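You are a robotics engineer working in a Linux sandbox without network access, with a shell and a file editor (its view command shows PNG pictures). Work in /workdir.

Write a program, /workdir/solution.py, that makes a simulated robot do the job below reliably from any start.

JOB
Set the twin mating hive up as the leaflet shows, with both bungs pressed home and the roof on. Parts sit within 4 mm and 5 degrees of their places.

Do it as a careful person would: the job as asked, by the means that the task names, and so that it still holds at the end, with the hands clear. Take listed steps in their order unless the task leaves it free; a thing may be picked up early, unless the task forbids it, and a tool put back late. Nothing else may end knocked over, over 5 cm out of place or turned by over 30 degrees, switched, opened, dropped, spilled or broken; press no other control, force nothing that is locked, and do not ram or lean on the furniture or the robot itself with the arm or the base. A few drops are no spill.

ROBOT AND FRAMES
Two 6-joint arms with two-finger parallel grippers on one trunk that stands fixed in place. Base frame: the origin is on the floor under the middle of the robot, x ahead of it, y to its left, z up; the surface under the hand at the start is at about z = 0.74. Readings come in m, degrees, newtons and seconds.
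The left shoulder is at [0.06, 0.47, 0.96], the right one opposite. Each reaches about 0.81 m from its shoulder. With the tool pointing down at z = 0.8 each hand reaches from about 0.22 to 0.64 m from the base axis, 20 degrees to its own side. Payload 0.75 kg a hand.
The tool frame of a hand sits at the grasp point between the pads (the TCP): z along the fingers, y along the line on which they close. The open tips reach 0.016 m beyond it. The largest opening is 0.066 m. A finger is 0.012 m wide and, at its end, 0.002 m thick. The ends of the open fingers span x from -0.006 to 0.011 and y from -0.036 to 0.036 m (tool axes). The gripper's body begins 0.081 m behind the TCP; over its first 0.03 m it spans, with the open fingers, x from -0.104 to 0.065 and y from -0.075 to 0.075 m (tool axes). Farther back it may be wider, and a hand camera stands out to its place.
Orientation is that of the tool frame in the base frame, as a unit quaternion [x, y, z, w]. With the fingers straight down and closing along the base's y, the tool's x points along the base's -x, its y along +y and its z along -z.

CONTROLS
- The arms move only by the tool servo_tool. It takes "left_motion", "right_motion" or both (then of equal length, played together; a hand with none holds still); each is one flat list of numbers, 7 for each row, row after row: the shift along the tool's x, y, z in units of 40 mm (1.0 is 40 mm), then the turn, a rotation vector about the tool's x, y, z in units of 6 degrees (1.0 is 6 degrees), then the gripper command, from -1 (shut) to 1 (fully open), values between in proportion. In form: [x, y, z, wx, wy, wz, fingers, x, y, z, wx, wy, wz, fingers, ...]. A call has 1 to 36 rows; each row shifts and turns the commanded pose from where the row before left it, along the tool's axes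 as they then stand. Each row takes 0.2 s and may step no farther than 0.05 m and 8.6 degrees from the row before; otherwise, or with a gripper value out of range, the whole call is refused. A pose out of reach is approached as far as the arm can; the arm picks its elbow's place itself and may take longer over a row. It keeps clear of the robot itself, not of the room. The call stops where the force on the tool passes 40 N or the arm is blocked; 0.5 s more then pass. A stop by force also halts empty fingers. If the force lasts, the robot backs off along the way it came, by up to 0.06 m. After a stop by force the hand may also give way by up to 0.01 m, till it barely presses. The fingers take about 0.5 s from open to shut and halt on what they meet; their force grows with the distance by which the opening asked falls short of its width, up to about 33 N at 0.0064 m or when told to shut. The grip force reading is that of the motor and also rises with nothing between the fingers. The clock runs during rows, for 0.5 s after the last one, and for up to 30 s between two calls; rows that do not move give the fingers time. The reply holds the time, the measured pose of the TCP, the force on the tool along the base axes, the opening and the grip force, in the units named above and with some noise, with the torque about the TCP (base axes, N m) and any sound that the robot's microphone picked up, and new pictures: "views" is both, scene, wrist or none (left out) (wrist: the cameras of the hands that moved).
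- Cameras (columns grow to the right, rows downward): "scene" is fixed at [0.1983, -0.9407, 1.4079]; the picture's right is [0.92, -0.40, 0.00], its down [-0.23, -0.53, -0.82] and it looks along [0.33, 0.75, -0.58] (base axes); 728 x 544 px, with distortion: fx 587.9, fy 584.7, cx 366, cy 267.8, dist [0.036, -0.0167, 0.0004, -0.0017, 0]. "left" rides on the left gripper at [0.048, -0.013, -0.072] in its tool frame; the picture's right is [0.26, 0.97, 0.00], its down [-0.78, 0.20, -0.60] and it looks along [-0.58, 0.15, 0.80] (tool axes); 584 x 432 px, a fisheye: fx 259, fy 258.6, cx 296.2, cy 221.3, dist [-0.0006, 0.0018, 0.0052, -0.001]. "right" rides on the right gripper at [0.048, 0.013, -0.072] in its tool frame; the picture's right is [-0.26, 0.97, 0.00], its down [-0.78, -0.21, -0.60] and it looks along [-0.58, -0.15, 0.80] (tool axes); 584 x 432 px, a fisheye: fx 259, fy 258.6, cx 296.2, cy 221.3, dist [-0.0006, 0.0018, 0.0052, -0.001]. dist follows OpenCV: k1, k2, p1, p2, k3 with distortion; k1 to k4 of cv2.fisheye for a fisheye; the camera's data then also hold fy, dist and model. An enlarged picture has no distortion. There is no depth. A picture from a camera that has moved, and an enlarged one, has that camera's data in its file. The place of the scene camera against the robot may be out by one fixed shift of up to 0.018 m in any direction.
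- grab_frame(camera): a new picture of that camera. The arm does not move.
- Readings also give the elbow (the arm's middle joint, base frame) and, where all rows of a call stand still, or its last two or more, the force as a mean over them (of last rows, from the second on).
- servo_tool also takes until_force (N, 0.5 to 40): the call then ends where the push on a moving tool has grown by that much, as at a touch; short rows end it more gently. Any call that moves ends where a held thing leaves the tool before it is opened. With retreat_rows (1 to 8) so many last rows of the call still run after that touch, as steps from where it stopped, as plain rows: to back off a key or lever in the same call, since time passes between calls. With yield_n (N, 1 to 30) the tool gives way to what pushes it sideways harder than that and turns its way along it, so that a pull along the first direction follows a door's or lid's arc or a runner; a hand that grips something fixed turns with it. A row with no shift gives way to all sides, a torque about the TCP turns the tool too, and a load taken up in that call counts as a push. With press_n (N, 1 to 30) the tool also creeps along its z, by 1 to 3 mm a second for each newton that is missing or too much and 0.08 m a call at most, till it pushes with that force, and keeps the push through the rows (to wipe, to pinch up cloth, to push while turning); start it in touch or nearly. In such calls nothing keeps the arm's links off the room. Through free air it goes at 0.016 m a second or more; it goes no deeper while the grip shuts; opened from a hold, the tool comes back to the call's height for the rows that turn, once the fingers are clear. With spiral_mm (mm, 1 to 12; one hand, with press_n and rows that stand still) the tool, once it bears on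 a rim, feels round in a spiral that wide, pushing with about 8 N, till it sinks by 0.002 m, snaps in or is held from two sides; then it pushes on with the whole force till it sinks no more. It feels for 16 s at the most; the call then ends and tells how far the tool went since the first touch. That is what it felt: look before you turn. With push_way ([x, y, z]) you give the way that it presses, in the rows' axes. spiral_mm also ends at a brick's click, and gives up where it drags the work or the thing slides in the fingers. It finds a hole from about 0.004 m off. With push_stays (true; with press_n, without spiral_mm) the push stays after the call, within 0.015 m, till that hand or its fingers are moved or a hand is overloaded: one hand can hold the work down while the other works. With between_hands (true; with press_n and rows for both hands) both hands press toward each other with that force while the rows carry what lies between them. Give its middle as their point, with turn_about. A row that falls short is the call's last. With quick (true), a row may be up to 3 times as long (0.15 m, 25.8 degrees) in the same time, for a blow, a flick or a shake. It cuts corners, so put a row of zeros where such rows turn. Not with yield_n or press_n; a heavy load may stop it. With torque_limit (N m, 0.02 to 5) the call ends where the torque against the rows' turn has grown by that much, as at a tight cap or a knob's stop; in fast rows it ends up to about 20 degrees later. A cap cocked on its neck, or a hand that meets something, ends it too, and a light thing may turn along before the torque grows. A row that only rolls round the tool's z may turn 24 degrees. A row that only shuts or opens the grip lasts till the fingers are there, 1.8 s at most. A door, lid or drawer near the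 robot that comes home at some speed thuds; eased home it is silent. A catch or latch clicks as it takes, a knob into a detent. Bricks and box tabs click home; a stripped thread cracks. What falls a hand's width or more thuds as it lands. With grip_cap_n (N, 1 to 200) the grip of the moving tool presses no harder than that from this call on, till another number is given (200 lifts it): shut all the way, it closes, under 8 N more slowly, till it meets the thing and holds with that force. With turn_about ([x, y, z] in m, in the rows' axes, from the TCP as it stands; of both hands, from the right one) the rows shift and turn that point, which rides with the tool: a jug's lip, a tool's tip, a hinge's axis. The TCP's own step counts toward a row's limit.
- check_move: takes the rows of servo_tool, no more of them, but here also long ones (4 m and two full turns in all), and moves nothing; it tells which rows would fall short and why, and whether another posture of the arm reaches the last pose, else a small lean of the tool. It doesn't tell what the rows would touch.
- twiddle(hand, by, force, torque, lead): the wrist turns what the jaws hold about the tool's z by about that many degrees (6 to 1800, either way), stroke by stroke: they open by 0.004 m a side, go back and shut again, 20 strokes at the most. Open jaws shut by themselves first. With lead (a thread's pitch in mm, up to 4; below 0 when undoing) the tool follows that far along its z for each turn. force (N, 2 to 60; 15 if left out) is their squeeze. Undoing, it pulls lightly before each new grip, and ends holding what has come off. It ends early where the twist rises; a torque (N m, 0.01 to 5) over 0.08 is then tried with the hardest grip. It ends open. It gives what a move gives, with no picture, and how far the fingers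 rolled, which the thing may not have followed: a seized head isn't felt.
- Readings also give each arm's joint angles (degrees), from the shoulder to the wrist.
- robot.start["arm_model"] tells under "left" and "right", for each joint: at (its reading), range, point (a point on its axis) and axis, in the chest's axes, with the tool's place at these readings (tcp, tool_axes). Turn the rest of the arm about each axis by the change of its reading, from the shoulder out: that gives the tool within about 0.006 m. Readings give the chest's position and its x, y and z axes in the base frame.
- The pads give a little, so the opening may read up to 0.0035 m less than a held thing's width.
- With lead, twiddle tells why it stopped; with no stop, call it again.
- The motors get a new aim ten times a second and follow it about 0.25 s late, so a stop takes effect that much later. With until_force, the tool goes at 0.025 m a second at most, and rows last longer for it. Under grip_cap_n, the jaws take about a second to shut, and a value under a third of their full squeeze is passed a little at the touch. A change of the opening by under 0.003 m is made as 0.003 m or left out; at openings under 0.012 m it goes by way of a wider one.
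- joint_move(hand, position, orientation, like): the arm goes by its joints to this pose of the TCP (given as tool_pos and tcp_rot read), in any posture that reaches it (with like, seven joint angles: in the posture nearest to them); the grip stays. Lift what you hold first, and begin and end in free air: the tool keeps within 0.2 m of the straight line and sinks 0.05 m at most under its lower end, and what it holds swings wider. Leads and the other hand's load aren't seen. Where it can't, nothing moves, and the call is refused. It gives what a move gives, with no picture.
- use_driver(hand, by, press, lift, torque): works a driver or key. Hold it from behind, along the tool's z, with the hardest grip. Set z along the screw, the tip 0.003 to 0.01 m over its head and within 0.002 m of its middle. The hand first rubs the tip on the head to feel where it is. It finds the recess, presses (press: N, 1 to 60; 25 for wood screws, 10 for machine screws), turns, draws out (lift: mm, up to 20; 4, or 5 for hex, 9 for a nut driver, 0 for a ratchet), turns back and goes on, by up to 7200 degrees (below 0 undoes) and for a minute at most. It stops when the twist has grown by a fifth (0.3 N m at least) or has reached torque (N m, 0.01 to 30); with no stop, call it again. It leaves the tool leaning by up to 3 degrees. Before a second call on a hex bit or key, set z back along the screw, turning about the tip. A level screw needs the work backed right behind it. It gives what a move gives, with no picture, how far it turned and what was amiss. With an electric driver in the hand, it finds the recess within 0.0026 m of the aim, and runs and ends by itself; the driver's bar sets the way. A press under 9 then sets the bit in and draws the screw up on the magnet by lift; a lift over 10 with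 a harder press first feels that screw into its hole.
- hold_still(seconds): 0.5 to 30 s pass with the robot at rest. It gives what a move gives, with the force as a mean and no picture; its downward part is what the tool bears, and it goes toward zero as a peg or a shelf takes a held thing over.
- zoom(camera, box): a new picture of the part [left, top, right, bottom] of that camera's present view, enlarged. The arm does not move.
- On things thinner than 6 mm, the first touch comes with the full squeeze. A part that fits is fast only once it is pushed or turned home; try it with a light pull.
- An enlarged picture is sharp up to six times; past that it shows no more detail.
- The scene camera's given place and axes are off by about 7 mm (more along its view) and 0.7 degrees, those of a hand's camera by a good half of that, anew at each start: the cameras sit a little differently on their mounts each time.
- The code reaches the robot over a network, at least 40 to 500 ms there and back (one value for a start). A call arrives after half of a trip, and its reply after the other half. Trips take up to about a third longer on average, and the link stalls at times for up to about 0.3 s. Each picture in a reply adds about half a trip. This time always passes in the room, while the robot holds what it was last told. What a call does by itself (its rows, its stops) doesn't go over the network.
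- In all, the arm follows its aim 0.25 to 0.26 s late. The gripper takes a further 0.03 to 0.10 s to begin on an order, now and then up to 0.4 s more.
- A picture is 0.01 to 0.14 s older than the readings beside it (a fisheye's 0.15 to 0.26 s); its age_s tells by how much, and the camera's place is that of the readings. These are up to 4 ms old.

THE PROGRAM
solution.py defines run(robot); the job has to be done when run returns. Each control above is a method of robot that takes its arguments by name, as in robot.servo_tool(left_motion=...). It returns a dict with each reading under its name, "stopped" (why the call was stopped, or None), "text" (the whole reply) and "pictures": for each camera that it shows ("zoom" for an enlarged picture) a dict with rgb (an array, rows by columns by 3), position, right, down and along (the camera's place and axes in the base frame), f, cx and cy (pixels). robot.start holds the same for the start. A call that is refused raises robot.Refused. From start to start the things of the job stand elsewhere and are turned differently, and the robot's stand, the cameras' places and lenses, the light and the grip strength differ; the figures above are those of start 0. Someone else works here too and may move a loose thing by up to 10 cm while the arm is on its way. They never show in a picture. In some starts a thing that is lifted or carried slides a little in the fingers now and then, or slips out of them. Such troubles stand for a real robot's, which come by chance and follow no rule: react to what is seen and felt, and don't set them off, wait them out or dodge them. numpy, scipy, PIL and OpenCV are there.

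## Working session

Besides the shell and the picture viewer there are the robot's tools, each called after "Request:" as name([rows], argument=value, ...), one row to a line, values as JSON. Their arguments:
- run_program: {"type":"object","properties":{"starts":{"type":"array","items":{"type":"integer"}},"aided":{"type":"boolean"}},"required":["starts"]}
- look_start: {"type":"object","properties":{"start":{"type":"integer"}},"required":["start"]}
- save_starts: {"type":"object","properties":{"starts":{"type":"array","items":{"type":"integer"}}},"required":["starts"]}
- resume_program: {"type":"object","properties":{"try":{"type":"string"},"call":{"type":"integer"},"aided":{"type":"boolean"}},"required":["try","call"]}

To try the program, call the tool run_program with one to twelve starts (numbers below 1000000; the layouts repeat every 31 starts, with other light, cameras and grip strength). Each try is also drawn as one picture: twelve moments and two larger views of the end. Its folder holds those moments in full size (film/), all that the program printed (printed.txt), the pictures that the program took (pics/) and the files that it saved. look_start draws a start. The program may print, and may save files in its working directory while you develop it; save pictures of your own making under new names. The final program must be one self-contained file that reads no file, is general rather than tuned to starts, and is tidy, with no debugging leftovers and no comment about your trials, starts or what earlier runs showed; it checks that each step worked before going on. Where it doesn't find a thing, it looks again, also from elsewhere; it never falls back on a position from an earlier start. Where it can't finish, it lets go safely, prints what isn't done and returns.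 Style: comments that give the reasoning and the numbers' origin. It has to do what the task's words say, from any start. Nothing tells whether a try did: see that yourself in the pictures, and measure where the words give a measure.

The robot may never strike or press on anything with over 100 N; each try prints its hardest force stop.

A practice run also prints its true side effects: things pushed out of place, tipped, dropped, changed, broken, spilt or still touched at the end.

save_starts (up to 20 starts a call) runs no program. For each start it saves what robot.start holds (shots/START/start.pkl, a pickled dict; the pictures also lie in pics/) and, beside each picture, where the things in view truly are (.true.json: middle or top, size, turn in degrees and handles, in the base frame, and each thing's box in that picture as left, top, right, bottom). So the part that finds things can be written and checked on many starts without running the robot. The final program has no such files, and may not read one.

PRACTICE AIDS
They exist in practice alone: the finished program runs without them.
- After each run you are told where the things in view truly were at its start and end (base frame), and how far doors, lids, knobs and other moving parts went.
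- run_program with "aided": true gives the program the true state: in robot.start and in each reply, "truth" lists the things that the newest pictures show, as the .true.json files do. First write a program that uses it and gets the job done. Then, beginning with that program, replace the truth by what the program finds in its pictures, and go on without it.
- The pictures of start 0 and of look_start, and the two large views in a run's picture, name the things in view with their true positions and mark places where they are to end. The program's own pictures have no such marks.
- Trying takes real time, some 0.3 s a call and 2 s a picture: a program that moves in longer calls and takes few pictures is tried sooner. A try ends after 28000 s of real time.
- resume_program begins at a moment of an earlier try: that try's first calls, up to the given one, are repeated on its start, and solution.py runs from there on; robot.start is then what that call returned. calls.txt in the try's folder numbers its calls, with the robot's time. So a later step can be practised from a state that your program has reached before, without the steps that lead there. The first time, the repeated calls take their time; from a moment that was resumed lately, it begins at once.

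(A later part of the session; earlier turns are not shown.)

```bash
cd /workdir && cat src/40_belief.py src/50_vision.py
```

```text
# ---------------------------------------------------------------------------------------------
# What is believed about the world: one Kalman filter over the cameras, the hands and the things.
# Every picture tells only where a thing lies as seen from a camera; the filter shares that out.
# ---------------------------------------------------------------------------------------------

def spread(shift_mm, turn_deg):
    """A covariance from standard deviations, each one number or one for each axis."""
    return np.diag(np.r_[np.ones(3) * shift_mm * MM, np.ones(3) * turn_deg * DEG] ** 2)


class Node:
    """A pose relative to a parent node or to the base, or else a plain list of constants."""

    def __init__(self, parent, local, index, shape):
        self.parent, self.local, self.index, self.shape = parent, local, index, shape

    def correct(self, step):
        self.local = self.local @ motion(step) if self.local.ndim == 2 else self.local + step


class Belief:
    def __init__(self):
        self.nodes, self.cov, self.imagined = {}, np.zeros((0, 0)), {}

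    def add(self, name, parent, local, cov, shape=None):
        """Sets a node anew, forgetting all that tied it to the others."""
        if name in self.nodes:
            index = self.nodes[name].index
        else:
            index, self.cov = slice(len(self.cov), len(self.cov) + len(cov)), np.pad(self.cov, (0, len(cov)))
        self.nodes[name] = Node(parent, local, index, shape)
        self.cov[index], self.cov[:, index] = 0, 0
        self.cov[index, index] = cov

    def pose(self, name):
        if name is None:
            return np.eye(4)
        node = self.nodes[name]
        return self.imagined[name] if name in self.imagined else self.pose(node.parent) @ node.local

    @contextlib.contextmanager
    def imagining(self, poses):
        """For planning: some nodes lie elsewhere for a while."""
        before, self.imagined = self.imagined, self.imagined | poses
        try:
            yield
        finally:
            self.imagined = before

    def slope(self, name):
        """How the filter's errors move a node, as a small motion in the base frame."""
        if name is None:
            return np.zeros((6, len(self.cov)))
        node = self.nodes[name]
        J = self.slope(node.parent)
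        J[:, node.index] = adjoint(self.pose(name))
        return J

    def relative(self, name, frame):
        """A node's pose in another's frame, and how the filter's errors move it in its own axes."""
        M = self.pose(name)
        return inverse(self.pose(frame)) @ M, adjoint(inverse(M)) @ (self.slope(name) - self.slope(frame))

    def doubt(self, name, frame):
        H = self.relative(name, frame)[1]
        return H @ self.cov @ H.T

    def update(self, H, surprise, noise):
        gain = np.linalg.solve(H @ self.cov @ H.T + noise, H @ self.cov).T
        rest = np.eye(len(self.cov)) - gain @ H
        self.cov = rest @ self.cov @ rest.T + gain @ noise @ gain.T
        step = gain @ surprise
        for node in self.nodes.values():
            node.correct(step[node.index])

    def loosen(self, name, cov):
        index = self.nodes[name].index
        self.cov[index, index] += cov

    def attach(self, name, parent):
        """Hands a node over to another parent without moving it."""
        node = self.nodes[name]
        node.local, H = self.relative(name, parent)
        node.parent = parent
        self.carry(name, H)

    def carry(self, name, H):
        """The node's error becomes H times the filter's errors."""
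        change = np.eye(len(self.cov))
        change[self.nodes[name].index] = H
        self.cov = change @ self.cov @ change.T


# ---------------------------------------------------------------------------------------------
# Seeing.  A thing's edges are drawn into the picture where they are expected; along a line across
# each of them the program looks for the change of colour that the shapes predict there.
# ---------------------------------------------------------------------------------------------

# Each paint's mean brightness, red against green and yellow against blue, all as logarithms and
# relative to the bench: a camera's colour cast drops out of such differences.
TINTS = np.array([
    (0.00, 0.00, 0.00), (0.08, -0.37, -0.15), (0.38, -0.17, 0.05), (-0.20, -0.11, 0.02), (0.06, -0.085, 0.09),
    (-0.15, -0.14, 0.22), (0.30, -0.28, -0.19), (0.30, -0.13, 0.55), (0.25, -0.32, -0.26), (-0.05, -0.32, -0.15),
    (-0.40, -0.29, -0.23), (0.10, -0.29, -0.20), (-0.15, -0.60, -0.80)], np.float32)
TINT_AXES = np.array([(1 / 3, 1 / 3, 1 / 3), (1, -1, 0), (0.5, 0.5, -1)], np.float32)
NO_EDGE = np.log(0.1)       # one edge point in ten fails to show even where the pose is right


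class Picture:
    """An enlarged picture, which is a pinhole view with its camera's own axes."""

    def __init__(self, data, camera):
        self.camera, self.f = camera, data["f"]
        self.middle = np.array([data["cx"], data["cy"]]) - 0.5
        self.rgb = cv2.GaussianBlur(data["rgb"].astype(np.float32), (0, 0), 0.7)
        self.size = np.array(self.rgb.shape[1::-1])

    def project(self, points):
        return self.middle + self.f * points[..., :2] / np.maximum(points[..., 2:], 1e-3)

    def rays(self, pixels):
        return np.concatenate([(pixels - self.middle) / self.f, np.ones_like(pixels[..., :1])], -1)

    def inside(self, pixels, margin=3):
        return ((pixels > margin) & (pixels < self.size - 1 - margin)).all(-1)

    def colours(self, pixels):
        return cv2.remap(self.rgb, pixels.astype(np.float32), None, cv2.INTER_LINEAR, borderMode=cv2.BORDER_REPLICATE)


def tint(rgb):
    return np.log(rgb + 1) @ TINT_AXES.T


def bench_tint(picture, before):
    """The bench is the one big red surface: a mean shift from its last known tint finds it again."""
    tints = tint(picture.rgb[::6, ::6]).reshape(-1, 3)
    for window in (0.09, 0.06, 0.05):
        near = np.linalg.norm(tints[:, 1:] - before[1:], axis=1) < window
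        if near.mean() > 0.04:
            before = np.median(tints[near], axis=0)
    return before


def paint_labels(rgb, bench):
    """Each pixel's likeliest paint.  Every paint is tried at several brightnesses, for a bright one clips."""
    paints = np.repeat([BENCH, GREEN, WOOD, BROWN, CORK, WAX, WHITE, YELLOW, SLATE, DARK, BLUE], 5)
    lights = np.tile([-0.5, -0.25, 0, 0.25, 0.5], len(paints) // 5)
    logs = np.linalg.solve(TINT_AXES, (bench + TINTS[paints] + np.outer(lights, [1, 0, 0])).T).T
    means = tint(np.minimum(np.exp(logs), 254)) - bench
    # The stronger a hue, the more it varies.
    weights = (np.array([0.13, 0.025, 0.02]) + abs(TINTS[paints] - TINTS[OTHER]) * [0, 0.06, 0.12]) ** -2
    terms = np.c_[weights, -2 * weights * means, (weights * means ** 2).sum(1) + (lights / 0.25) ** 2].astype(np.float32)
    labels = np.zeros(rgb.shape[:2], np.uint8)
    for row, tints in enumerate(tint(rgb) - bench.astype(np.float32)):
        misfit = np.c_[tints ** 2, tints, np.ones(len(tints), np.float32)] @ terms.T
        labels[row] = np.where(misfit.min(1) < 25, paints[misfit.argmin(1)], OTHER)
    return labels


def trace(bodies, view, rays):
    """Depth, body (-1 for the bench), paint and normal where rays from a camera first hit."""
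    near = np.maximum(rays @ view[2, :3] / (TABLE_Z - view[2, 3]), 1e-3)
    body, normal = np.full(len(rays), -1), np.tile(UP, (len(rays), 1))
    spots = view[:2, 3] + rays @ view[:2, :3].T / near[:, None]
    paint = np.where(((spots > SURE_BENCH[0]) & (spots < SURE_BENCH[1])).all(1), BENCH, OTHER)
    directions = unit(rays)
    for index, (shape, M) in enumerate(bodies):
        back = inverse(M) @ view
        centre = (shape.centre - back[:3, 3]) @ back[:3, :3]
        beyond = centre @ centre - shape.radius ** 2
        close = np.flatnonzero(directions @ centre > (np.sqrt(beyond) if beyond > 0 else -np.inf))
        if len(close):
            hit, face = shape.cast(back[:3, 3], rays[close] @ back[:3, :3].T)
            first = hit > near[close]
            close, face = close[first], face[first]
            near[close], body[close], paint[close] = hit[first], index, shape.paints[face]
            normal[close] = shape.normals[face] @ M[:3, :3].T
    return 1 / near, body, paint, normal


def density(x, sigma):
    return np.exp(-0.5 * ((x / sigma) ** 2).sum(-1)) / np.prod(np.sqrt(2 * np.pi) * sigma, axis=-1)


class Outline:
    """The visible edge points of a shape that lies at `seen` in the camera's frame."""

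    def __init__(self, picture, shape, seen, view, others, most=450):
        self.picture, self.seen = picture, seen
        points, tangents = apply(seen, shape.points), shape.tangents @ seen[:3, :3].T
        pixels = picture.project(points)
        along = picture.project(points + tangents * MM) - pixels
        # A point every three pixels is enough, and fewer where the thing fills the picture.
        rank = shape.ranks * 3 / np.clip(np.linalg.norm(along, axis=1), 1e-6, 3)
        keep = np.flatnonzero(picture.inside(pixels, 5) & (points[:, 2] > 0.015) & (rank < 1))
        keep = keep[np.argsort(rank[keep])[:5 * most]]
        bodies = [(shape, view @ seen)] + others
        across = unit(along[:, ::-1] * [-1, 1])
        depth = np.maximum(*(trace(bodies, view, picture.rays(pixels[keep] + side * 0.02 * across[keep]))[0]
                             for side in (-1, 1)))
        keep = keep[depth > points[keep, 2] - 0.4 * MM][:2 * most]
        (depth_a, body_a, paint_a, normal_a), (depth_b, body_b, paint_b, normal_b) = (
            trace(bodies, view, picture.rays(pixels[keep] + side * 1.5 * across[keep])) for side in (-1, 1))
        own_depth, slack = points[keep, 2], 2 * MM + 8 * points[keep, 2] / picture.f
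        shows = (paint_a != paint_b) | ((normal_a * normal_b).sum(1) < 0.8) | (abs(depth_a - depth_b) > slack)
        covered = ((body_a != 0) & (depth_a < own_depth - slack)) | ((body_b != 0) & (depth_b < own_depth - slack))
        good = np.flatnonzero(shows & ~covered)[:most]
        keep = keep[good]
        self.paints = np.stack([paint_a[good], paint_b[good]], 1)
        self.pixels, self.across, self.count = pixels[keep], across[keep], len(keep)
        self.pixel_size = points[keep, 2] / picture.f
        # How far each point moves across its edge for a small motion of the thing.
        pull = np.c_[self.across, -(self.across * picture.rays(self.pixels)[:, :2]).sum(1)] / self.pixel_size[:, None]
        pull = pull @ seen[:3, :3]
        self.points = shape.points[keep]
        self.slopes = np.c_[pull, np.cross(self.points, pull)]

    def search(self, reach, kept=6):
        """Finds the likeliest edges on each line: their offsets, and the log odds that they are the thing's."""
        steps = np.arange(-reach - 3, reach + 4.0)
        line = self.pixels[:, None] + self.across[:, None] * steps[:, None]
        beside = 1.5 * self.across[:, None, ::-1] * [-1, 1]
        rgb = sum(self.picture.colours(line + side * beside) for side in (-1, 0, 1)) / 3
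        strength = np.linalg.norm(rgb[:, 3:-1] - rgb[:, 1:-3], axis=2)
        before, at, after = strength[:, :-2], strength[:, 1:-1], strength[:, 2:]
        rows, columns = np.nonzero((at > before) & (at >= after) & (at > 2) & self.picture.inside(line[:, 3:-3]))
        before, at, after = before[rows, columns], at[rows, columns], after[rows, columns]
        change = tint(rgb[rows, columns + 5]) - tint(rgb[rows, columns + 1])
        expected = (TINTS[self.paints[:, 1]] - TINTS[self.paints[:, 0]])[rows]
        # Shading changes brightness much and hue little; so near an edge, blur leaves about 0.7 of a contrast.
        sigma = np.array([0.35, 0.018, 0.025]) + abs(expected) * [0, 0.25, 0.25] + abs(change[:, :1]) * [0.2, 0.04, 0.07]
        sigma[np.maximum(rgb[rows, columns + 5], rgb[rows, columns + 1]).max(1) > 240] += 0, 0.05, 0.07     # clipped
        sigma[(self.paints == OTHER).any(1)[rows]] = 0.4, 0.2, 0.2
        clutter = 0.6 * density(change, np.array([0.04, 0.012, 0.016])) + 0.4 * density(change, np.array([0.35, 0.12, 0.12]))
        odds, offsets = np.full((2, self.count, 2 * reach + 1), NO_EDGE)
        odds[rows, columns] = np.minimum(np.log(0.1 + density(change - 0.7 * expected, sigma) / (clutter + 0.05)), 3)
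        offsets[rows, columns] = columns - reach + 0.5 * (before - after) / (before - 2 * at + after)
        best = np.argsort(-odds, axis=1)[:, :kept]
        self.offsets, self.odds = np.take_along_axis(offsets, best, 1), np.take_along_axis(odds, best, 1)

    def nearest(self, moves, blur):
        """For points moved across their edges (lines by cases): each one's score and edge."""
        scores = self.odds[:, None] - 0.5 * ((self.offsets[:, None] - moves[..., None]) / blur) ** 2
        return np.maximum(scores.max(2), NO_EDGE), np.take_along_axis(self.offsets, scores.argmax(2), 1)

    def share(self):
        """The weight of one point: neighbours on an edge err together, so they count as fewer."""
        return min(0.25, 40 / self.count)

    def climb(self, root, start, tries, rng):
        """The best pose within a prior, from many first guesses at once.

        Poses are in the prior's own units: root turns them into motions.  The outline was drawn at
        start.  Edges attract from far at first and from ever nearer later.
        """
        slopes = self.slopes @ root
        width = np.sqrt((slopes ** 2).sum(1).mean() + ((slopes @ start) ** 2).mean())
        reach = int(np.clip(3 * width + 2, 4, 130))
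        self.search(reach, 4 + reach // 10)
        guesses = np.vstack([start, rng.normal(size=(tries, 6)) * 1.2])
        products = (slopes[:, :, None] * slopes[:, None]).reshape(-1, 36)
        lines, grid = np.arange(self.count)[:, None], np.arange(-reach, reach + 1.0)
        for blur in np.geomspace(max(width / 5, 1), max(width / 25, 0.6), 4):
            table, targets = self.nearest(np.tile(grid, (self.count, 1)), blur)
            for _ in range(3):
                cells = np.clip(np.rint(slopes @ (guesses - start).T).astype(int) + reach, 0, 2 * reach)
                scores = table[lines, cells]
                weights = (1 - np.exp(NO_EDGE - scores)).T * self.share() / blur ** 2
                total = self.share() * scores.sum(0) - 0.5 * (guesses ** 2).sum(1)
                pulls = (weights * (targets[lines, cells].T + slopes @ start)) @ slopes
                guesses = np.linalg.solve((weights @ products).reshape(-1, 6, 6) + np.eye(6), pulls[..., None])[..., 0]
            guesses = guesses[np.argsort(-total)[:max(len(guesses) // 2, 1)]]
        return guesses[0], np.sqrt(((slopes @ (guesses[0] - start)) ** 2).mean())


class Match:
    """Where a thing is in a picture, given where it was expected (a pose and its covariance)."""

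    def __init__(self, picture, shape, seen, cov, view, others, rng, rounds=4, tries=120):
        values, vectors = np.linalg.eigh(cov)
        root = vectors * np.sqrt(np.maximum(values, 1e-14))
        self.seen, self.count, self.support, self.score = seen, 0, 0.0, -np.inf
        self.picture, self.shape, self.view, self.others = picture, shape, view, others
        guess = np.zeros(6)
        for _ in range(rounds):
            outline = Outline(picture, shape, seen @ motion(root @ guess), view, others, 300)
            if outline.count < 12:
                return
            guess, moved = outline.climb(root, guess, tries, rng)
            if moved < 2:
                break
        outline = Outline(picture, shape, seen @ motion(root @ guess), view, others)
        if outline.count < 12:
            return
        outline.search(5, 3)
        slopes, start = outline.slopes @ root, guess
        for blur in (1.0, 0.7, 0.5, 0.5, 0.4, 0.4):
            # The shapes are true to about 0.15 mm, which shows in the closest pictures.
            noise = np.hypot(blur, 0.15 * MM / outline.pixel_size)
            scores, targets = (a[:, 0] for a in outline.nearest((slopes @ (guess - start))[:, None], noise[:, None, None]))
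            weights = (1 - np.exp(NO_EDGE - scores)) * outline.share() / noise ** 2
            guess = np.linalg.solve(slopes.T * weights @ slopes + np.eye(6), (weights * (targets + slopes @ start)) @ slopes)
        # A point supports the pose if its edge lies within what the picture and the shapes can tell.
        leeway = np.hypot(0.5, 0.4 * MM / outline.pixel_size)[:, None, None]
        scores = outline.nearest((slopes @ (guess - start))[:, None], leeway)[0][:, 0]
        self.outline, self.scores = outline, scores
        self.seen, self.count, self.support = outline.seen @ motion(root @ (guess - start)), outline.count, np.mean(scores > -0.5)
        self.score, self.surprise = scores.mean(), np.linalg.norm(guess)
        # What the edges alone say, without the expectation.
        information = outline.slopes.T * weights @ outline.slopes + np.linalg.inv(spread(200, 200))
        self.noise = np.linalg.inv(information)
        self.measured = outline.seen, self.noise @ ((weights * targets) @ outline.slopes)

    def fill(self, colours, bench):
        """The share of the thing's visible face that shows one of its colours."""
        pixels = self.picture.project(apply(self.seen, self.shape.corners))
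        low, high = np.clip([pixels.min(0), pixels.max(0)], 0, self.picture.size - 1)
        grid = np.stack(np.meshgrid(*np.linspace(low, high, 24).T), -1).reshape(-1, 2)
        bodies = [(self.shape, self.view @ self.seen)] + self.others
        grid = grid[trace(bodies, self.view, self.picture.rays(grid))[1] == 0]
        return np.isin(paint_labels(self.picture.colours(grid[None]), bench), colours).mean() if len(grid) else 0.0
```

```bash
cd /workdir && cat src/60_world.py src/62_search.py src/64_looking.py
```

```text
# ---------------------------------------------------------------------------------------------
# The world as the program knows it: the robot's readings, the belief, and looking at things.
# ---------------------------------------------------------------------------------------------

# A hand truly lies off its reading by the joints' zero errors, a shift of the arm's foot, a shift
# of the fingers and some sag.  These constants are learnt while looking; here are their spreads.
ARM_CONSTANTS = np.r_[np.array([1.3, 0.8, 1.0, 2.5, 1.3, 1.5]) * DEG, [3.5 * MM] * 3, [0.4 * DEG] * 3,
                      [1.5 * MM] * 3, [0.7 * DEG] * 3]
ARM_REST = spread(0.9, 0.25)        # what the constants leave unexplained; it changes with the posture
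READING_NOISE = spread(0.15, 0.06)
BENCH_GRID = np.stack(np.meshgrid(np.arange(0.15, 1.05, 0.01), np.arange(-0.9, 0.85, 0.01), TABLE_Z, indexing="ij"), -1)[:, :, 0]


def arm_error(angles, hand):
    """How the arm's constants move the tool, in its own axes."""
    J, frames = jacobian(angles, hand), links(angles, hand)
    # Gravity bends the elbow and the wrist as the lever of the hand's weight about each of them.
    levers = [np.cross(frames[6][:3, 3] - frames[j][:3, 3], -UP) @ frames[j][:3, JOINT_AXES[j]] / length
              for j, length in ((2, 0.5), (3, 0.2), (4, 0.2))]
    return np.hstack([J, adjoint(inverse(frames[6]) @ pose(p=shoulder(hand))), np.eye(6)[:, :3], J[:, 2:5] * levers])


def camera_pose(data):
    axes = np.array([data["right"], data["down"], data["along"]]).T
    return pose(Rotation.from_matrix(axes).as_matrix(), data["position"])


def kind_of(name):
    return name.rstrip(" 0123456789")


class Arm:
    """One arm's latest readings."""

    def __init__(self, hand, reply):
        self.hand = hand
        self.note(reply)

    def note(self, reply):
        self.read = pose(Rotation.from_quat(reply[f"{self.hand}_tcp_rot"]).as_matrix(), reply[f"{self.hand}_tool_pos"])
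        self.angles = solve(self.read, self.hand)
        self.opening = reply[f"{self.hand}_grip_width"]
        self.force = np.array(reply[f"{self.hand}_wrist_force"])


class World(Belief):
    def __init__(self, robot):
        super().__init__()
        self.robot, self.rng = robot, np.random.default_rng(0)
        self.shapes, self.robot_shapes = make_shapes(), make_robot_shapes()
        self.things, self.bench_seen = [], np.zeros(BENCH_GRID.shape[:2], bool)
        self.bench = {camera: np.array([4.7, 0.31, 0.27]) for camera in robot.start["pictures"]}
        self.lenses = {camera: (data["f"], np.array([data["cx"], data["cy"]]), np.array(data["rgb"].shape[1::-1]))
                       for camera, data in robot.start["pictures"].items()}
        # The cameras' spreads are those that the robot's description gives.
        self.add("scene camera", None, camera_pose(robot.start["pictures"]["scene"]), spread([9, 9, 12], 0.6))
        self.arms = {hand: Arm(hand, robot.start) for hand in HANDS}
        for hand, arm in self.arms.items():
            self.add(f"{hand} constants", None, np.zeros(len(ARM_CONSTANTS)), np.diag(ARM_CONSTANTS ** 2))
            self.add(hand, None, arm.read, np.zeros((6, 6)))
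            self.follow(hand, arm.read, arm.angles, 0)
            mount = inverse(arm.read) @ camera_pose(robot.start["pictures"][hand])
            self.add(f"{hand} camera", hand, mount, spread([2.8, 2.8, 3.8], 0.3))
            self.set_fingers(hand)

    def follow(self, hand, read_before, angles_before, kept):
        """Moves a hand's node to its new reading; only the share `kept` of its unexplained error stays."""
        arm, node, constants = self.arms[hand], self.nodes[hand], self.nodes[f"{hand} constants"]
        change = arm_error(arm.angles, hand) - kept * arm_error(angles_before, hand)
        node.local = arm.read @ motion(kept * difference(read_before, node.local) + change @ constants.local)
        H = np.zeros((6, len(self.cov)))
        H[:, node.index], H[:, constants.index] = kept * np.eye(6), change
        self.carry(hand, H)
        self.loosen(hand, (1 - kept ** 2) * ARM_REST + READING_NOISE)

    def set_fingers(self, hand):
        for side in (-1, 1):
            self.add(f"{hand} finger {side + 1}", hand, shift(y=side * self.arms[hand].opening / 2),
                     spread([0.1, 0.2, 0.1], 0.1), self.robot_shapes[side])

    def note(self, reply):
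        """Takes in the readings of a reply."""
        for hand, arm in self.arms.items():
            read, angles = arm.read, arm.angles
            arm.note(reply)
            if not np.array_equal(read, arm.read):
                self.follow(hand, read, angles, np.exp(-np.linalg.norm(arm.angles - angles) / (50 * DEG)))
            self.set_fingers(hand)

    def reading_for(self, hand, tool):
        """What the hand has to read for it to truly lie at a pose."""
        arm, constants = self.arms[hand], self.nodes[f"{hand} constants"].local
        error = difference(arm.read, self.pose(hand))
        angles = solve(tool @ inverse(motion(error)), hand)
        error += (arm_error(angles, hand) - arm_error(arm.angles, hand)) @ constants
        return tool @ inverse(motion(error))

    def bodies(self, without=None):
        """Everything that can hide something in a picture."""
        found = [(node.shape, self.pose(name)) for name, node in self.nodes.items() if node.shape and name != without]
        for hand, arm in self.arms.items():
            frames = links(arm.angles, hand)
            found += [(self.robot_shapes["palm"], self.pose(hand)), (self.robot_shapes["forearm"], frames[3]),
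                      (self.robot_shapes["upper arm"], frames[1])]
        return found

    def bench_span(self, *more):
        """The corners of the rectangle round all that was seen of the bench."""
        spots = np.vstack([BENCH_GRID[self.bench_seen][:, :2], *more])
        return np.array([spots.min(0), spots.max(0)])

    def corners(self, *names):
        return np.vstack([apply(self.pose(name), self.nodes[name].shape.corners) for name in names])

    def middle(self, name):
        return apply(self.pose(name), self.nodes[name].shape.centre)

    def footprint(self, name):
        return footprint(apply(self.pose(name), self.nodes[name].shape.hull))

    def shoot(self, camera, points=None, margin=0.015):
        """An enlarged picture that holds these points, or the whole view."""
        f, middle, size = self.lenses[camera]
        low, high = (np.zeros(2), size) if camera == "scene" else (middle - 0.72 * f, middle + 0.72 * f)
        if points is not None:
            seen = apply(inverse(self.pose(f"{camera} camera")), points)
            off_axis = np.linalg.norm(seen[:, :2], axis=1, keepdims=True)
            angle = np.arctan2(off_axis, seen[:, 2:])
            # The scene camera is nearly a pinhole; a fisheye's radius grows with the angle itself.
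            pixels = middle + f * unit(seen[:, :2]) * (np.tan(np.minimum(angle, 1.3)) if camera == "scene"
                                                       else np.minimum(angle, 0.75))
            room = f * margin / np.median(np.linalg.norm(seen, axis=1))
            low, high = pixels.min(0) - room, pixels.max(0) + room
            half = np.minimum(np.maximum((high - low) / 2, size / 12), size / 2)     # sharp up to six times
            centre = np.clip((low + high) / 2, half, size - half)
            low, high = centre - half, centre + half
        box = [int(value) for value in np.rint(np.r_[low, high])]
        picture = Picture(self.robot.zoom(camera=camera, box=box)["pictures"]["zoom"], camera)
        self.bench[camera] = bench_tint(picture, self.bench[camera])
        return picture

    def match(self, picture, name, extra=0):
        seen, H = self.relative(name, f"{picture.camera} camera")
        return Match(picture, self.nodes[name].shape, seen, H @ self.cov @ H.T + extra,
                     self.pose(f"{picture.camera} camera"), self.bodies(name), self.rng)

    def absorb(self, name, match, roughness=0):
        """A match is never better than a quarter of a pixel, nor than the shapes themselves."""
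        seen, H = self.relative(name, f"{match.picture.camera} camera")
        blur = np.hypot(0.1 * MM, 0.25 * np.median(match.outline.pixel_size))
        surprise = difference(seen, match.measured[0]) + match.measured[1]
        noise = match.noise + spread(blur / MM, 0.1) + roughness
        # Its distance comes from its size in the picture, so a small thing far away is unsure in depth.
        noise[:3, :3] += np.outer(*[inverse(seen)[:3, 3] * 0.15 * MM / match.shape.radius] * 2)
        # A measurement far off all expectation is more likely a little wrong than the belief is.
        oddness = surprise @ np.linalg.solve(H @ self.cov @ H.T + noise, surprise)
        self.update(H, surprise, noise * max(1, oddness / 15) ** 2)


# ---------------------------------------------------------------------------------------------
# Finding a thing whose place is unknown: poses are proposed where its colours show and no known
# thing explains them, and the best few are put to the test of the edges.
# ---------------------------------------------------------------------------------------------

# The labels that a kind's pixels mostly get, and those that they may get, lit or in shade.
MAIN_COLOURS = {"hive": (GREEN,), "roof": (SLATE,), "leaflet": (WHITE,), "flask": (BLUE,), "cover": (WOOD,),
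                "feeder": (WHITE,), "slide": (YELLOW,), "bung": (CORK,), "frame": (WOOD, WAX), "full rack": (WOOD, WAX),
                **dict.fromkeys(("divider", "standing divider", "rack", "divider stand", "slide stand"), (BROWN, CORK))}
COLOURS = {kind: main + {"hive": (WOOD, BROWN), "roof": (GREEN, WOOD, BROWN, CORK, WHITE), "flask": (DARK,),
                         "leaflet": (SLATE, GREEN, WOOD, DARK), "feeder": (SLATE, DARK), "slide": (WAX,), "bung": (BROWN,),
                         "cover": (BROWN, CORK)}.get(kind, (WOOD, BROWN, CORK) + (YELLOW,) * (WAX in main))
           for kind, main in MAIN_COLOURS.items()}
EXPLAINED = BLUE + 1


def level_spread(M, along_mm, up_mm, tip_deg, yaw_deg):
    """A covariance in a thing's own axes from spreads along and across the bench."""
    R = np.kron(np.eye(2), M[:3, :3])
    return R.T @ spread([along_mm, along_mm, up_mm], [tip_deg, tip_deg, yaw_deg]) @ R


class Search:
    """Looks through one picture for things that the world does not hold yet."""

    def __init__(self, world, picture):
        self.world, self.picture = world, picture
        self.labels = paint_labels(cv2.GaussianBlur(picture.rgb, (0, 0), 0.8), world.bench[picture.camera])

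    def map_bench(self):
        """Notes where on the bench's plane its colour shows."""
        view = self.world.pose(f"{self.picture.camera} camera")
        seen = apply(inverse(view), BENCH_GRID.reshape(-1, 3))
        pixels = self.picture.project(seen)
        shown = np.flatnonzero(self.picture.inside(pixels) & (seen[:, 2] > 0.05))
        bare = cv2.medianBlur((self.labels == BENCH).astype(np.uint8), 5)[tuple(np.rint(pixels[shown]).astype(int).T[::-1])]
        found = np.zeros(BENCH_GRID.shape[:2], np.uint8)
        found.flat[shown] = bare
        self.world.bench_seen |= cv2.morphologyEx(found, cv2.MORPH_OPEN, np.ones((3, 3), np.uint8)) > 0

    def unexplained(self, view):
        labels = self.labels.copy()
        for name in self.world.things:
            seen = inverse(view) @ self.world.pose(name)
            mask = np.zeros(labels.shape, np.uint8)
            for corners, _ in self.world.nodes[name].shape.pieces:
                points = apply(seen, corners * MM)
                if points[:, 2].min() > 0.02:
                    cv2.fillConvexPoly(mask, cv2.convexHull(np.rint(self.picture.project(points)).astype(np.int32)), 1)
            mask = cv2.dilate(mask, np.ones((5, 5), np.uint8))
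            labels[(mask > 0) & np.isin(labels, COLOURS[kind_of(name)])] = EXPLAINED
        return np.pad(labels, 1, constant_values=EXPLAINED)

    def propose(self, kind, tumbled, count):
        """Poses at which the thing's silhouette is filled with its colours and ringed by others."""
        picture, rng, shape = self.picture, self.world.rng, self.world.shapes[kind]
        view = self.world.pose(f"{picture.camera} camera")
        labels = self.unexplained(view)
        low, high = self.world.bench_span(SURE_BENCH) + (shape.high - shape.low).min() / 3 * np.array([[1], [-1]])
        inner_score, outer_score = np.full(EXPLAINED + 1, -1.0), np.full(EXPLAINED + 1, 0.3)
        inner_score[[DARK, EXPLAINED]], outer_score[[BENCH, DARK, EXPLAINED]] = -0.1, (0.6, 0.1, 0.2)
        main, inner = list(MAIN_COLOURS[kind]), shape.samples
        inner_score[list(COLOURS[kind])], outer_score[main] = 0.6, -0.6
        inner_score[main] = 1
        angles = np.arange(12) * np.pi / 6
        ways = np.stack([np.cos(angles), np.sin(angles)], 1)

        def label_at(pixels):
            x, y = np.clip(np.rint(pixels).astype(int) + 1, 0, picture.size + 1).T
            return labels[y, x].T

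        def rate(poses):
            seen = inverse(view) @ poses
            hull = picture.project(apply(seen, shape.hull))
            rim = np.take_along_axis(hull, (hull @ ways.T).argmax(1)[..., None], 1)
            step = (2 + 0.004 * picture.f / np.maximum(seen[:, 2, 3], 0.03))[:, None, None]
            ring = np.concatenate([rim + step * ways, (rim + np.roll(rim, 1, 1) + step * (ways + np.roll(ways, 1, 0))) / 2], 1)
            spots = apply(poses, shape.centre[None])[:, 0, :2]
            off_bench = np.maximum(np.maximum(low - spots, spots - high), 0).sum(1)
            return (inner_score[label_at(picture.project(apply(seen, inner)))].mean(1) + outer_score[label_at(ring)].mean(1)
                    - 20 * off_bench)

        def rested(R, lift):
            return TABLE_Z + lift - (R[:, 2] @ shape.hull.T).min(1)

        patches = cv2.erode(np.isin(labels, main).astype(np.uint8), np.ones((2, 2), np.uint8))
        rows, columns = np.nonzero(patches)
        if not len(rows):
            return []
        # Small patches get more than their share of seeds, so that a big one cannot crowd them out.
        crowd = cv2.blur(patches.astype(np.float32), (41, 41))[rows, columns] ** -0.7
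        tries = 12000
        seeds = rng.choice(len(rows), tries, p=crowd / crowd.sum())
        rays = picture.rays(np.stack([columns[seeds], rows[seeds]], 1) - 1.0) @ view[:3, :3].T
        yaws = rng.uniform(-np.pi, np.pi, tries) / (8 if kind == "leaflet" else 1)      # the leaflet faces its reader
        R, lift = turn(2, yaws), np.zeros(tries)
        if tumbled:
            # Half of the seeds lie flat on the bench; the others lean or lie on something.
            R, half = R @ shape.rests[rng.choice(len(shape.rests), tries, p=shape.rest_odds)], tries // 2
            R[:half] = Rotation.from_rotvec(rng.normal(size=(half, 3)) * 0.3).as_matrix() @ R[:half]
            lift[:half] = tumbled * rng.uniform(0, 1, half) ** 2
        spot = (R @ inner[rng.choice(len(inner), tries), :, None])[..., 0]
        place = view[:3, 3] + rays * ((rested(R, lift) + spot[:, 2] - view[2, 3]) / rays[:, 2])[:, None] - spot
        good = (rays[:, 2] < 0) & ((place[:, :2] > low - shape.radius) & (place[:, :2] < high + shape.radius)).all(1)
        poses, lift = pose(R, place)[good], lift[good]
        if not len(poses):
            return []
        rating = rate(poses)
        # The best seeds go on, but only so many from one place.
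        best, taken = [], collections.Counter()
        for i in np.argsort(-rating)[:3000]:
            cell = tuple(poses[i, :2, 3] // shape.radius)
            taken[cell] += 1
            if taken[cell] <= (60 if tumbled else 12) and len(best) < 200:
                best.append(i)
        poses, lift, rating = poses[best], lift[best], rating[best]
        for scale in np.geomspace(1, 0.15, 40):
            turns = rng.normal(size=(len(poses), 3)) * scale * [0.3 * bool(tumbled), 0.3 * bool(tumbled), 0.3 - shape.radius * 0.8]
            R = Rotation.from_rotvec(turns).as_matrix() @ poses[:, :3, :3]
            place = apply(poses, shape.centre) - R @ shape.centre + rng.normal(size=(len(poses), 3)) * scale * shape.radius / 7
            place[:, 2] = rested(R, lift)
            trial = rate(pose(R, place))
            poses[trial > rating], rating = pose(R, place)[trial > rating], np.maximum(trial, rating)
        chosen = []
        for i in np.argsort(-rating):
            if rating[i] > max(0.3, rating.max() - 0.45) and len(chosen) < count and all(
                    not self.alike(kind, poses[i], other) for other in chosen):
                chosen.append(poses[i])
        return chosen

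    def alike(self, kind, A, B):
        centre = self.world.shapes[kind].centre
        if np.linalg.norm(apply(A, centre) - apply(B, centre)) > 0.008 + self.world.shapes[kind].radius / 10:
            return False
        if kind in ("bung", "flask"):
            return A[:3, 2] @ B[:3, 2] > 0.95
        angle = gap(A, B)[1] if kind in ("hive", "slide", "leaflet") else min(gap(A, B)[1], gap(A @ HALF_TURN, B)[1])
        return angle < 18 * DEG

    def find(self, kind, tumbled=0.0, hints=()):
        """The best matches, best first.  tumbled: it may lie any way up, and up to so high over the bench."""
        world, camera = self.world, f"{self.picture.camera} camera"
        guesses = [*hints, *self.propose(kind, tumbled, 16 if tumbled else 8)]
        if kind == "hive":
            guesses += [M @ HALF_TURN for M in guesses[:2]]
        view, others, matches = world.pose(camera), world.bodies(), []
        for M in guesses:
            # Along the bench the guess itself is the doubt; in height and tilt the camera's is, too.
            H = adjoint(inverse(M)) @ world.slope(camera)
            reach = 3 + 35 * world.shapes[kind].radius
            cov = level_spread(M, reach, *((3 + tumbled / MM / 2, 12, 12) if tumbled else (0.2, 0.1, 7)))
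            upright = level_spread(M, 0, 1 / MM, 1 / DEG, 0)
            match = Match(self.picture, world.shapes[kind], inverse(view) @ M, cov + upright @ H @ world.cov @ H.T @ upright,
                          view, others, world.rng, tries=40)
            twins = [name for name in world.things if kind_of(name) == kind and np.linalg.norm(
                world.middle(name) - apply(view @ match.seen, match.shape.centre)) < 0.012]
            if match.count >= 20 and not twins:
                match.found, match.filled = view @ match.seen, match.fill(COLOURS[kind], world.bench[self.picture.camera])
                match.merit = match.score - 3 / np.sqrt(match.count) + 2 * (match.filled - 1)
                matches.append(match)
        return sorted(matches, key=lambda match: -match.merit)


# ---------------------------------------------------------------------------------------------
# Looking: keeping track of the known things, and finding the missing ones.
# ---------------------------------------------------------------------------------------------

# Large things come first, so that they explain their pixels and hide what lies behind them.
INVENTORY = ("roof", "hive", "full rack", "cover 1", "cover 2", "leaflet", "flask", "feeder 1", "feeder 2",
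             "standing divider", "slide stand", "slide 1", "slide 2", "bung 1", "bung 2")
ROUGH = ("leaflet", "flask")                    # mere obstacles, with shapes true to some millimetres only
FIXTURES = ROUGH + ("rack", "divider stand", "slide stand")
# The share of edge points that show: over 0.45 where a thing is, under 0.35 at chance likenesses.
SURE, DOUBTFUL = 0.42, 0.25
LEVEL_PLAY, FREE_PLAY = spread([4, 4, 0], [0, 0, 3]), spread(3, 3)
SURE_FRONT = 60         # the landing board's whole length, seen twice


class Looker(World):
    def __init__(self, robot):
        super().__init__(robot)
        # For each thing not in sight: where it was last, and how high over the bench it may lie tumbled.
        self.missing = dict.fromkeys(INVENTORY, (None, 0.0))
        self.seated, self.front_odds = {}, 0

    def put(self, name, M, cov, play):
        """play: how the thing may have moved between two looks."""
        self.add(name, None, M, cov, self.shapes[kind_of(name)])
        self.nodes[name].play = play
        self.things.append(name)
        self.missing.pop(name, None)

    def forget(self, name):
        self.things.remove(name)
        self.nodes[name].shape = None

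    def lose(self, name):
        """A thing is not where it was believed to be: it was moved, or it fell, maybe onto something."""
        tops = [self.corners(other)[:, 2].max() - TABLE_Z for other in self.things
                if other not in (name, *ROUGH) and ground_gap(self.footprint(name), self.footprint(other)) < 0.02]
        self.missing[name] = self.middle(name), max([0.02, *tops]) * (name != "hive")
        self.seated.pop(name, None)
        self.forget(name)

    def level(self, name):
        """A thing that stands upright has its foot in the bench's plane."""
        M, H = self.relative(name, None)
        flat = standing(M[0, 3], M[1, 3], TABLE_Z, yaw_of(M))
        self.update(H[2:5], difference(M, flat)[2:5], spread(0.3, 0.1)[2:5, 2:5])
        self.nodes[name].play = LEVEL_PLAY

    def enter(self, name, match, tumbled):
        """Takes a thing that was found into the belief."""
        M = match.found
        if tumbled:
            self.put(name, M, spread(50, 20), FREE_PLAY)
        else:
            self.put(name, standing(M[0, 3], M[1, 3], TABLE_Z, yaw_of(M)), spread([50, 50, 0.3], [0.1, 0.1, 20]), LEVEL_PLAY)
        self.absorb(name, match, spread(8, 1.5) * (name in ROUGH))
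        for number, (kind, place) in enumerate(GROUPS.get(name, ())):
            part = f"frame {number}" if kind == "frame" else kind
            self.put(part, np.eye(4), spread([1.5, 1, 0.3], [0.5, 0.3, 0.7]) * bool(number), FREE_PLAY if number else LEVEL_PLAY)
            self.nodes[part].parent, self.nodes[part].local = name, pose(p=np.array(place) * MM)
            self.attach(part, None)
        if name in GROUPS:
            self.forget(name)
        if kind_of(name) in RESTS:
            self.bench_seen |= ground_gap(footprint(BENCH_GRID[:, :, None]), self.footprint(name)) < 0.01
        if name == "hive":
            self.front_odds = 0
            self.weigh_front(match.picture)

    def discover(self, camera):
        """Looks for the missing things in a camera's whole view."""
        whole = Search(self, self.shoot(camera))
        self.see_fingers(whole.picture)
        whole.map_bench()
        for name, (_, height) in list(self.missing.items()):
            for tumbled in (max(height, 0.02),) if kind_of(name) == "slide" else sorted({0.0, height}):
                if name in self.missing:
                    self.pick_out(whole, name, tumbled)

    def pick_out(self, whole, name, tumbled):
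        """Tests the best guesses for a thing, each in an enlarged picture."""
        kind, shape, tried = kind_of(name), self.shapes[kind_of(name)], []
        # A slide may also stand in either slot of its stand.
        hints = [self.pose("slide stand") @ turned @ seat(x, 0, 8, -90) for x in (-28.8, 31.7) for turned in (np.eye(4), HALF_TURN)
                 if kind == "slide" and "slide stand" in self.things]
        for guess in whole.find(kind, tumbled, hints):
            middle = apply(guess.found, shape.centre)
            if (guess.support < DOUBTFUL or guess.filled < 0.4 or len(tried) == 3
                    or any(np.linalg.norm(middle - other) < shape.radius / 2 for other in tried)):
                continue
            tried.append(middle)
            close = self.shoot(whole.picture.camera, apply(guess.found, shape.corners), 0.02)
            matches = Search(self, close).find(kind, tumbled, [guess.found, *hints])
            if matches and matches[0].filled > 0.55 and matches[0].support > (DOUBTFUL if name in ROUGH else SURE):
                self.enter(name, matches[0], tumbled)
                return

    def see_fingers(self, picture):
        """The fingers' outlines tell how the camera sits on its hand."""
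        for name in (f"{picture.camera} finger 0", f"{picture.camera} finger 2"):
            if name in self.nodes:
                match = self.match(picture, name)
                if match.count >= 30 and match.support > 0.6:
                    self.absorb(name, match, spread(0.2, 0.3))

    def track(self, picture, name):
        """True if the thing shows near its believed pose, False if it is gone, None if the picture cannot tell."""
        play = self.nodes[name].play
        match = self.match(picture, name)
        if match.count < 25:
            return None
        # The worse the match, the farther afield a better one is sought.
        moved = 0
        for enough, scale in ((0.85, 1), (0.55, 12)):
            if match.support < enough:
                other = self.match(picture, name, scale * play)
                if other.count > 0.7 * match.count and other.score > match.score + 0.25:
                    match, moved = other, scale
        filled = match.fill(COLOURS[kind_of(name)], self.bench[picture.camera])
        if match.support < SURE or filled < 0.4:
            return False if match.count > 60 and (match.support < DOUBTFUL or filled < 0.4) else None
        self.loosen(name, 4 * moved * play)
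        self.absorb(name, match)
        return True

    def weigh_front(self, picture):
        """The landing board tells the hive's front from its back: it shows green where the bench would show."""
        node, view = self.nodes["hive"], self.pose(f"{picture.camera} camera")
        for side in (-1, 1):
            spots = apply(inverse(view) @ self.pose("hive"), np.linspace((-125, side * 87, 4), (125, side * 87, 4), 30) * MM)
            pixels = picture.project(spots)
            shown = picture.inside(pixels) & (trace(self.bodies(), view, picture.rays(pixels))[0] > spots[:, 2] - 0.015)
            labels = paint_labels(picture.colours(pixels[None]), self.bench[picture.camera])[0, shown]
            self.front_odds -= side * (np.sum(labels == GREEN) - np.sum(labels == BENCH))
        if self.front_odds < 0:
            H = np.zeros((6, len(self.cov)))
            H[:, node.index] = adjoint(HALF_TURN)
            self.front_odds, node.local = -self.front_odds, node.local @ HALF_TURN
            self.carry("hive", H)

    def look(self, camera, names, points=None):
        """One picture of some points, or of the whole view; tells for each thing what track does."""
        picture = self.shoot(camera, points)
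        self.see_fingers(picture)
        seen = {name: self.track(picture, name) for name in names}
        if seen.get("hive") and self.front_odds < SURE_FRONT:
            self.weigh_front(picture)
        return seen
```

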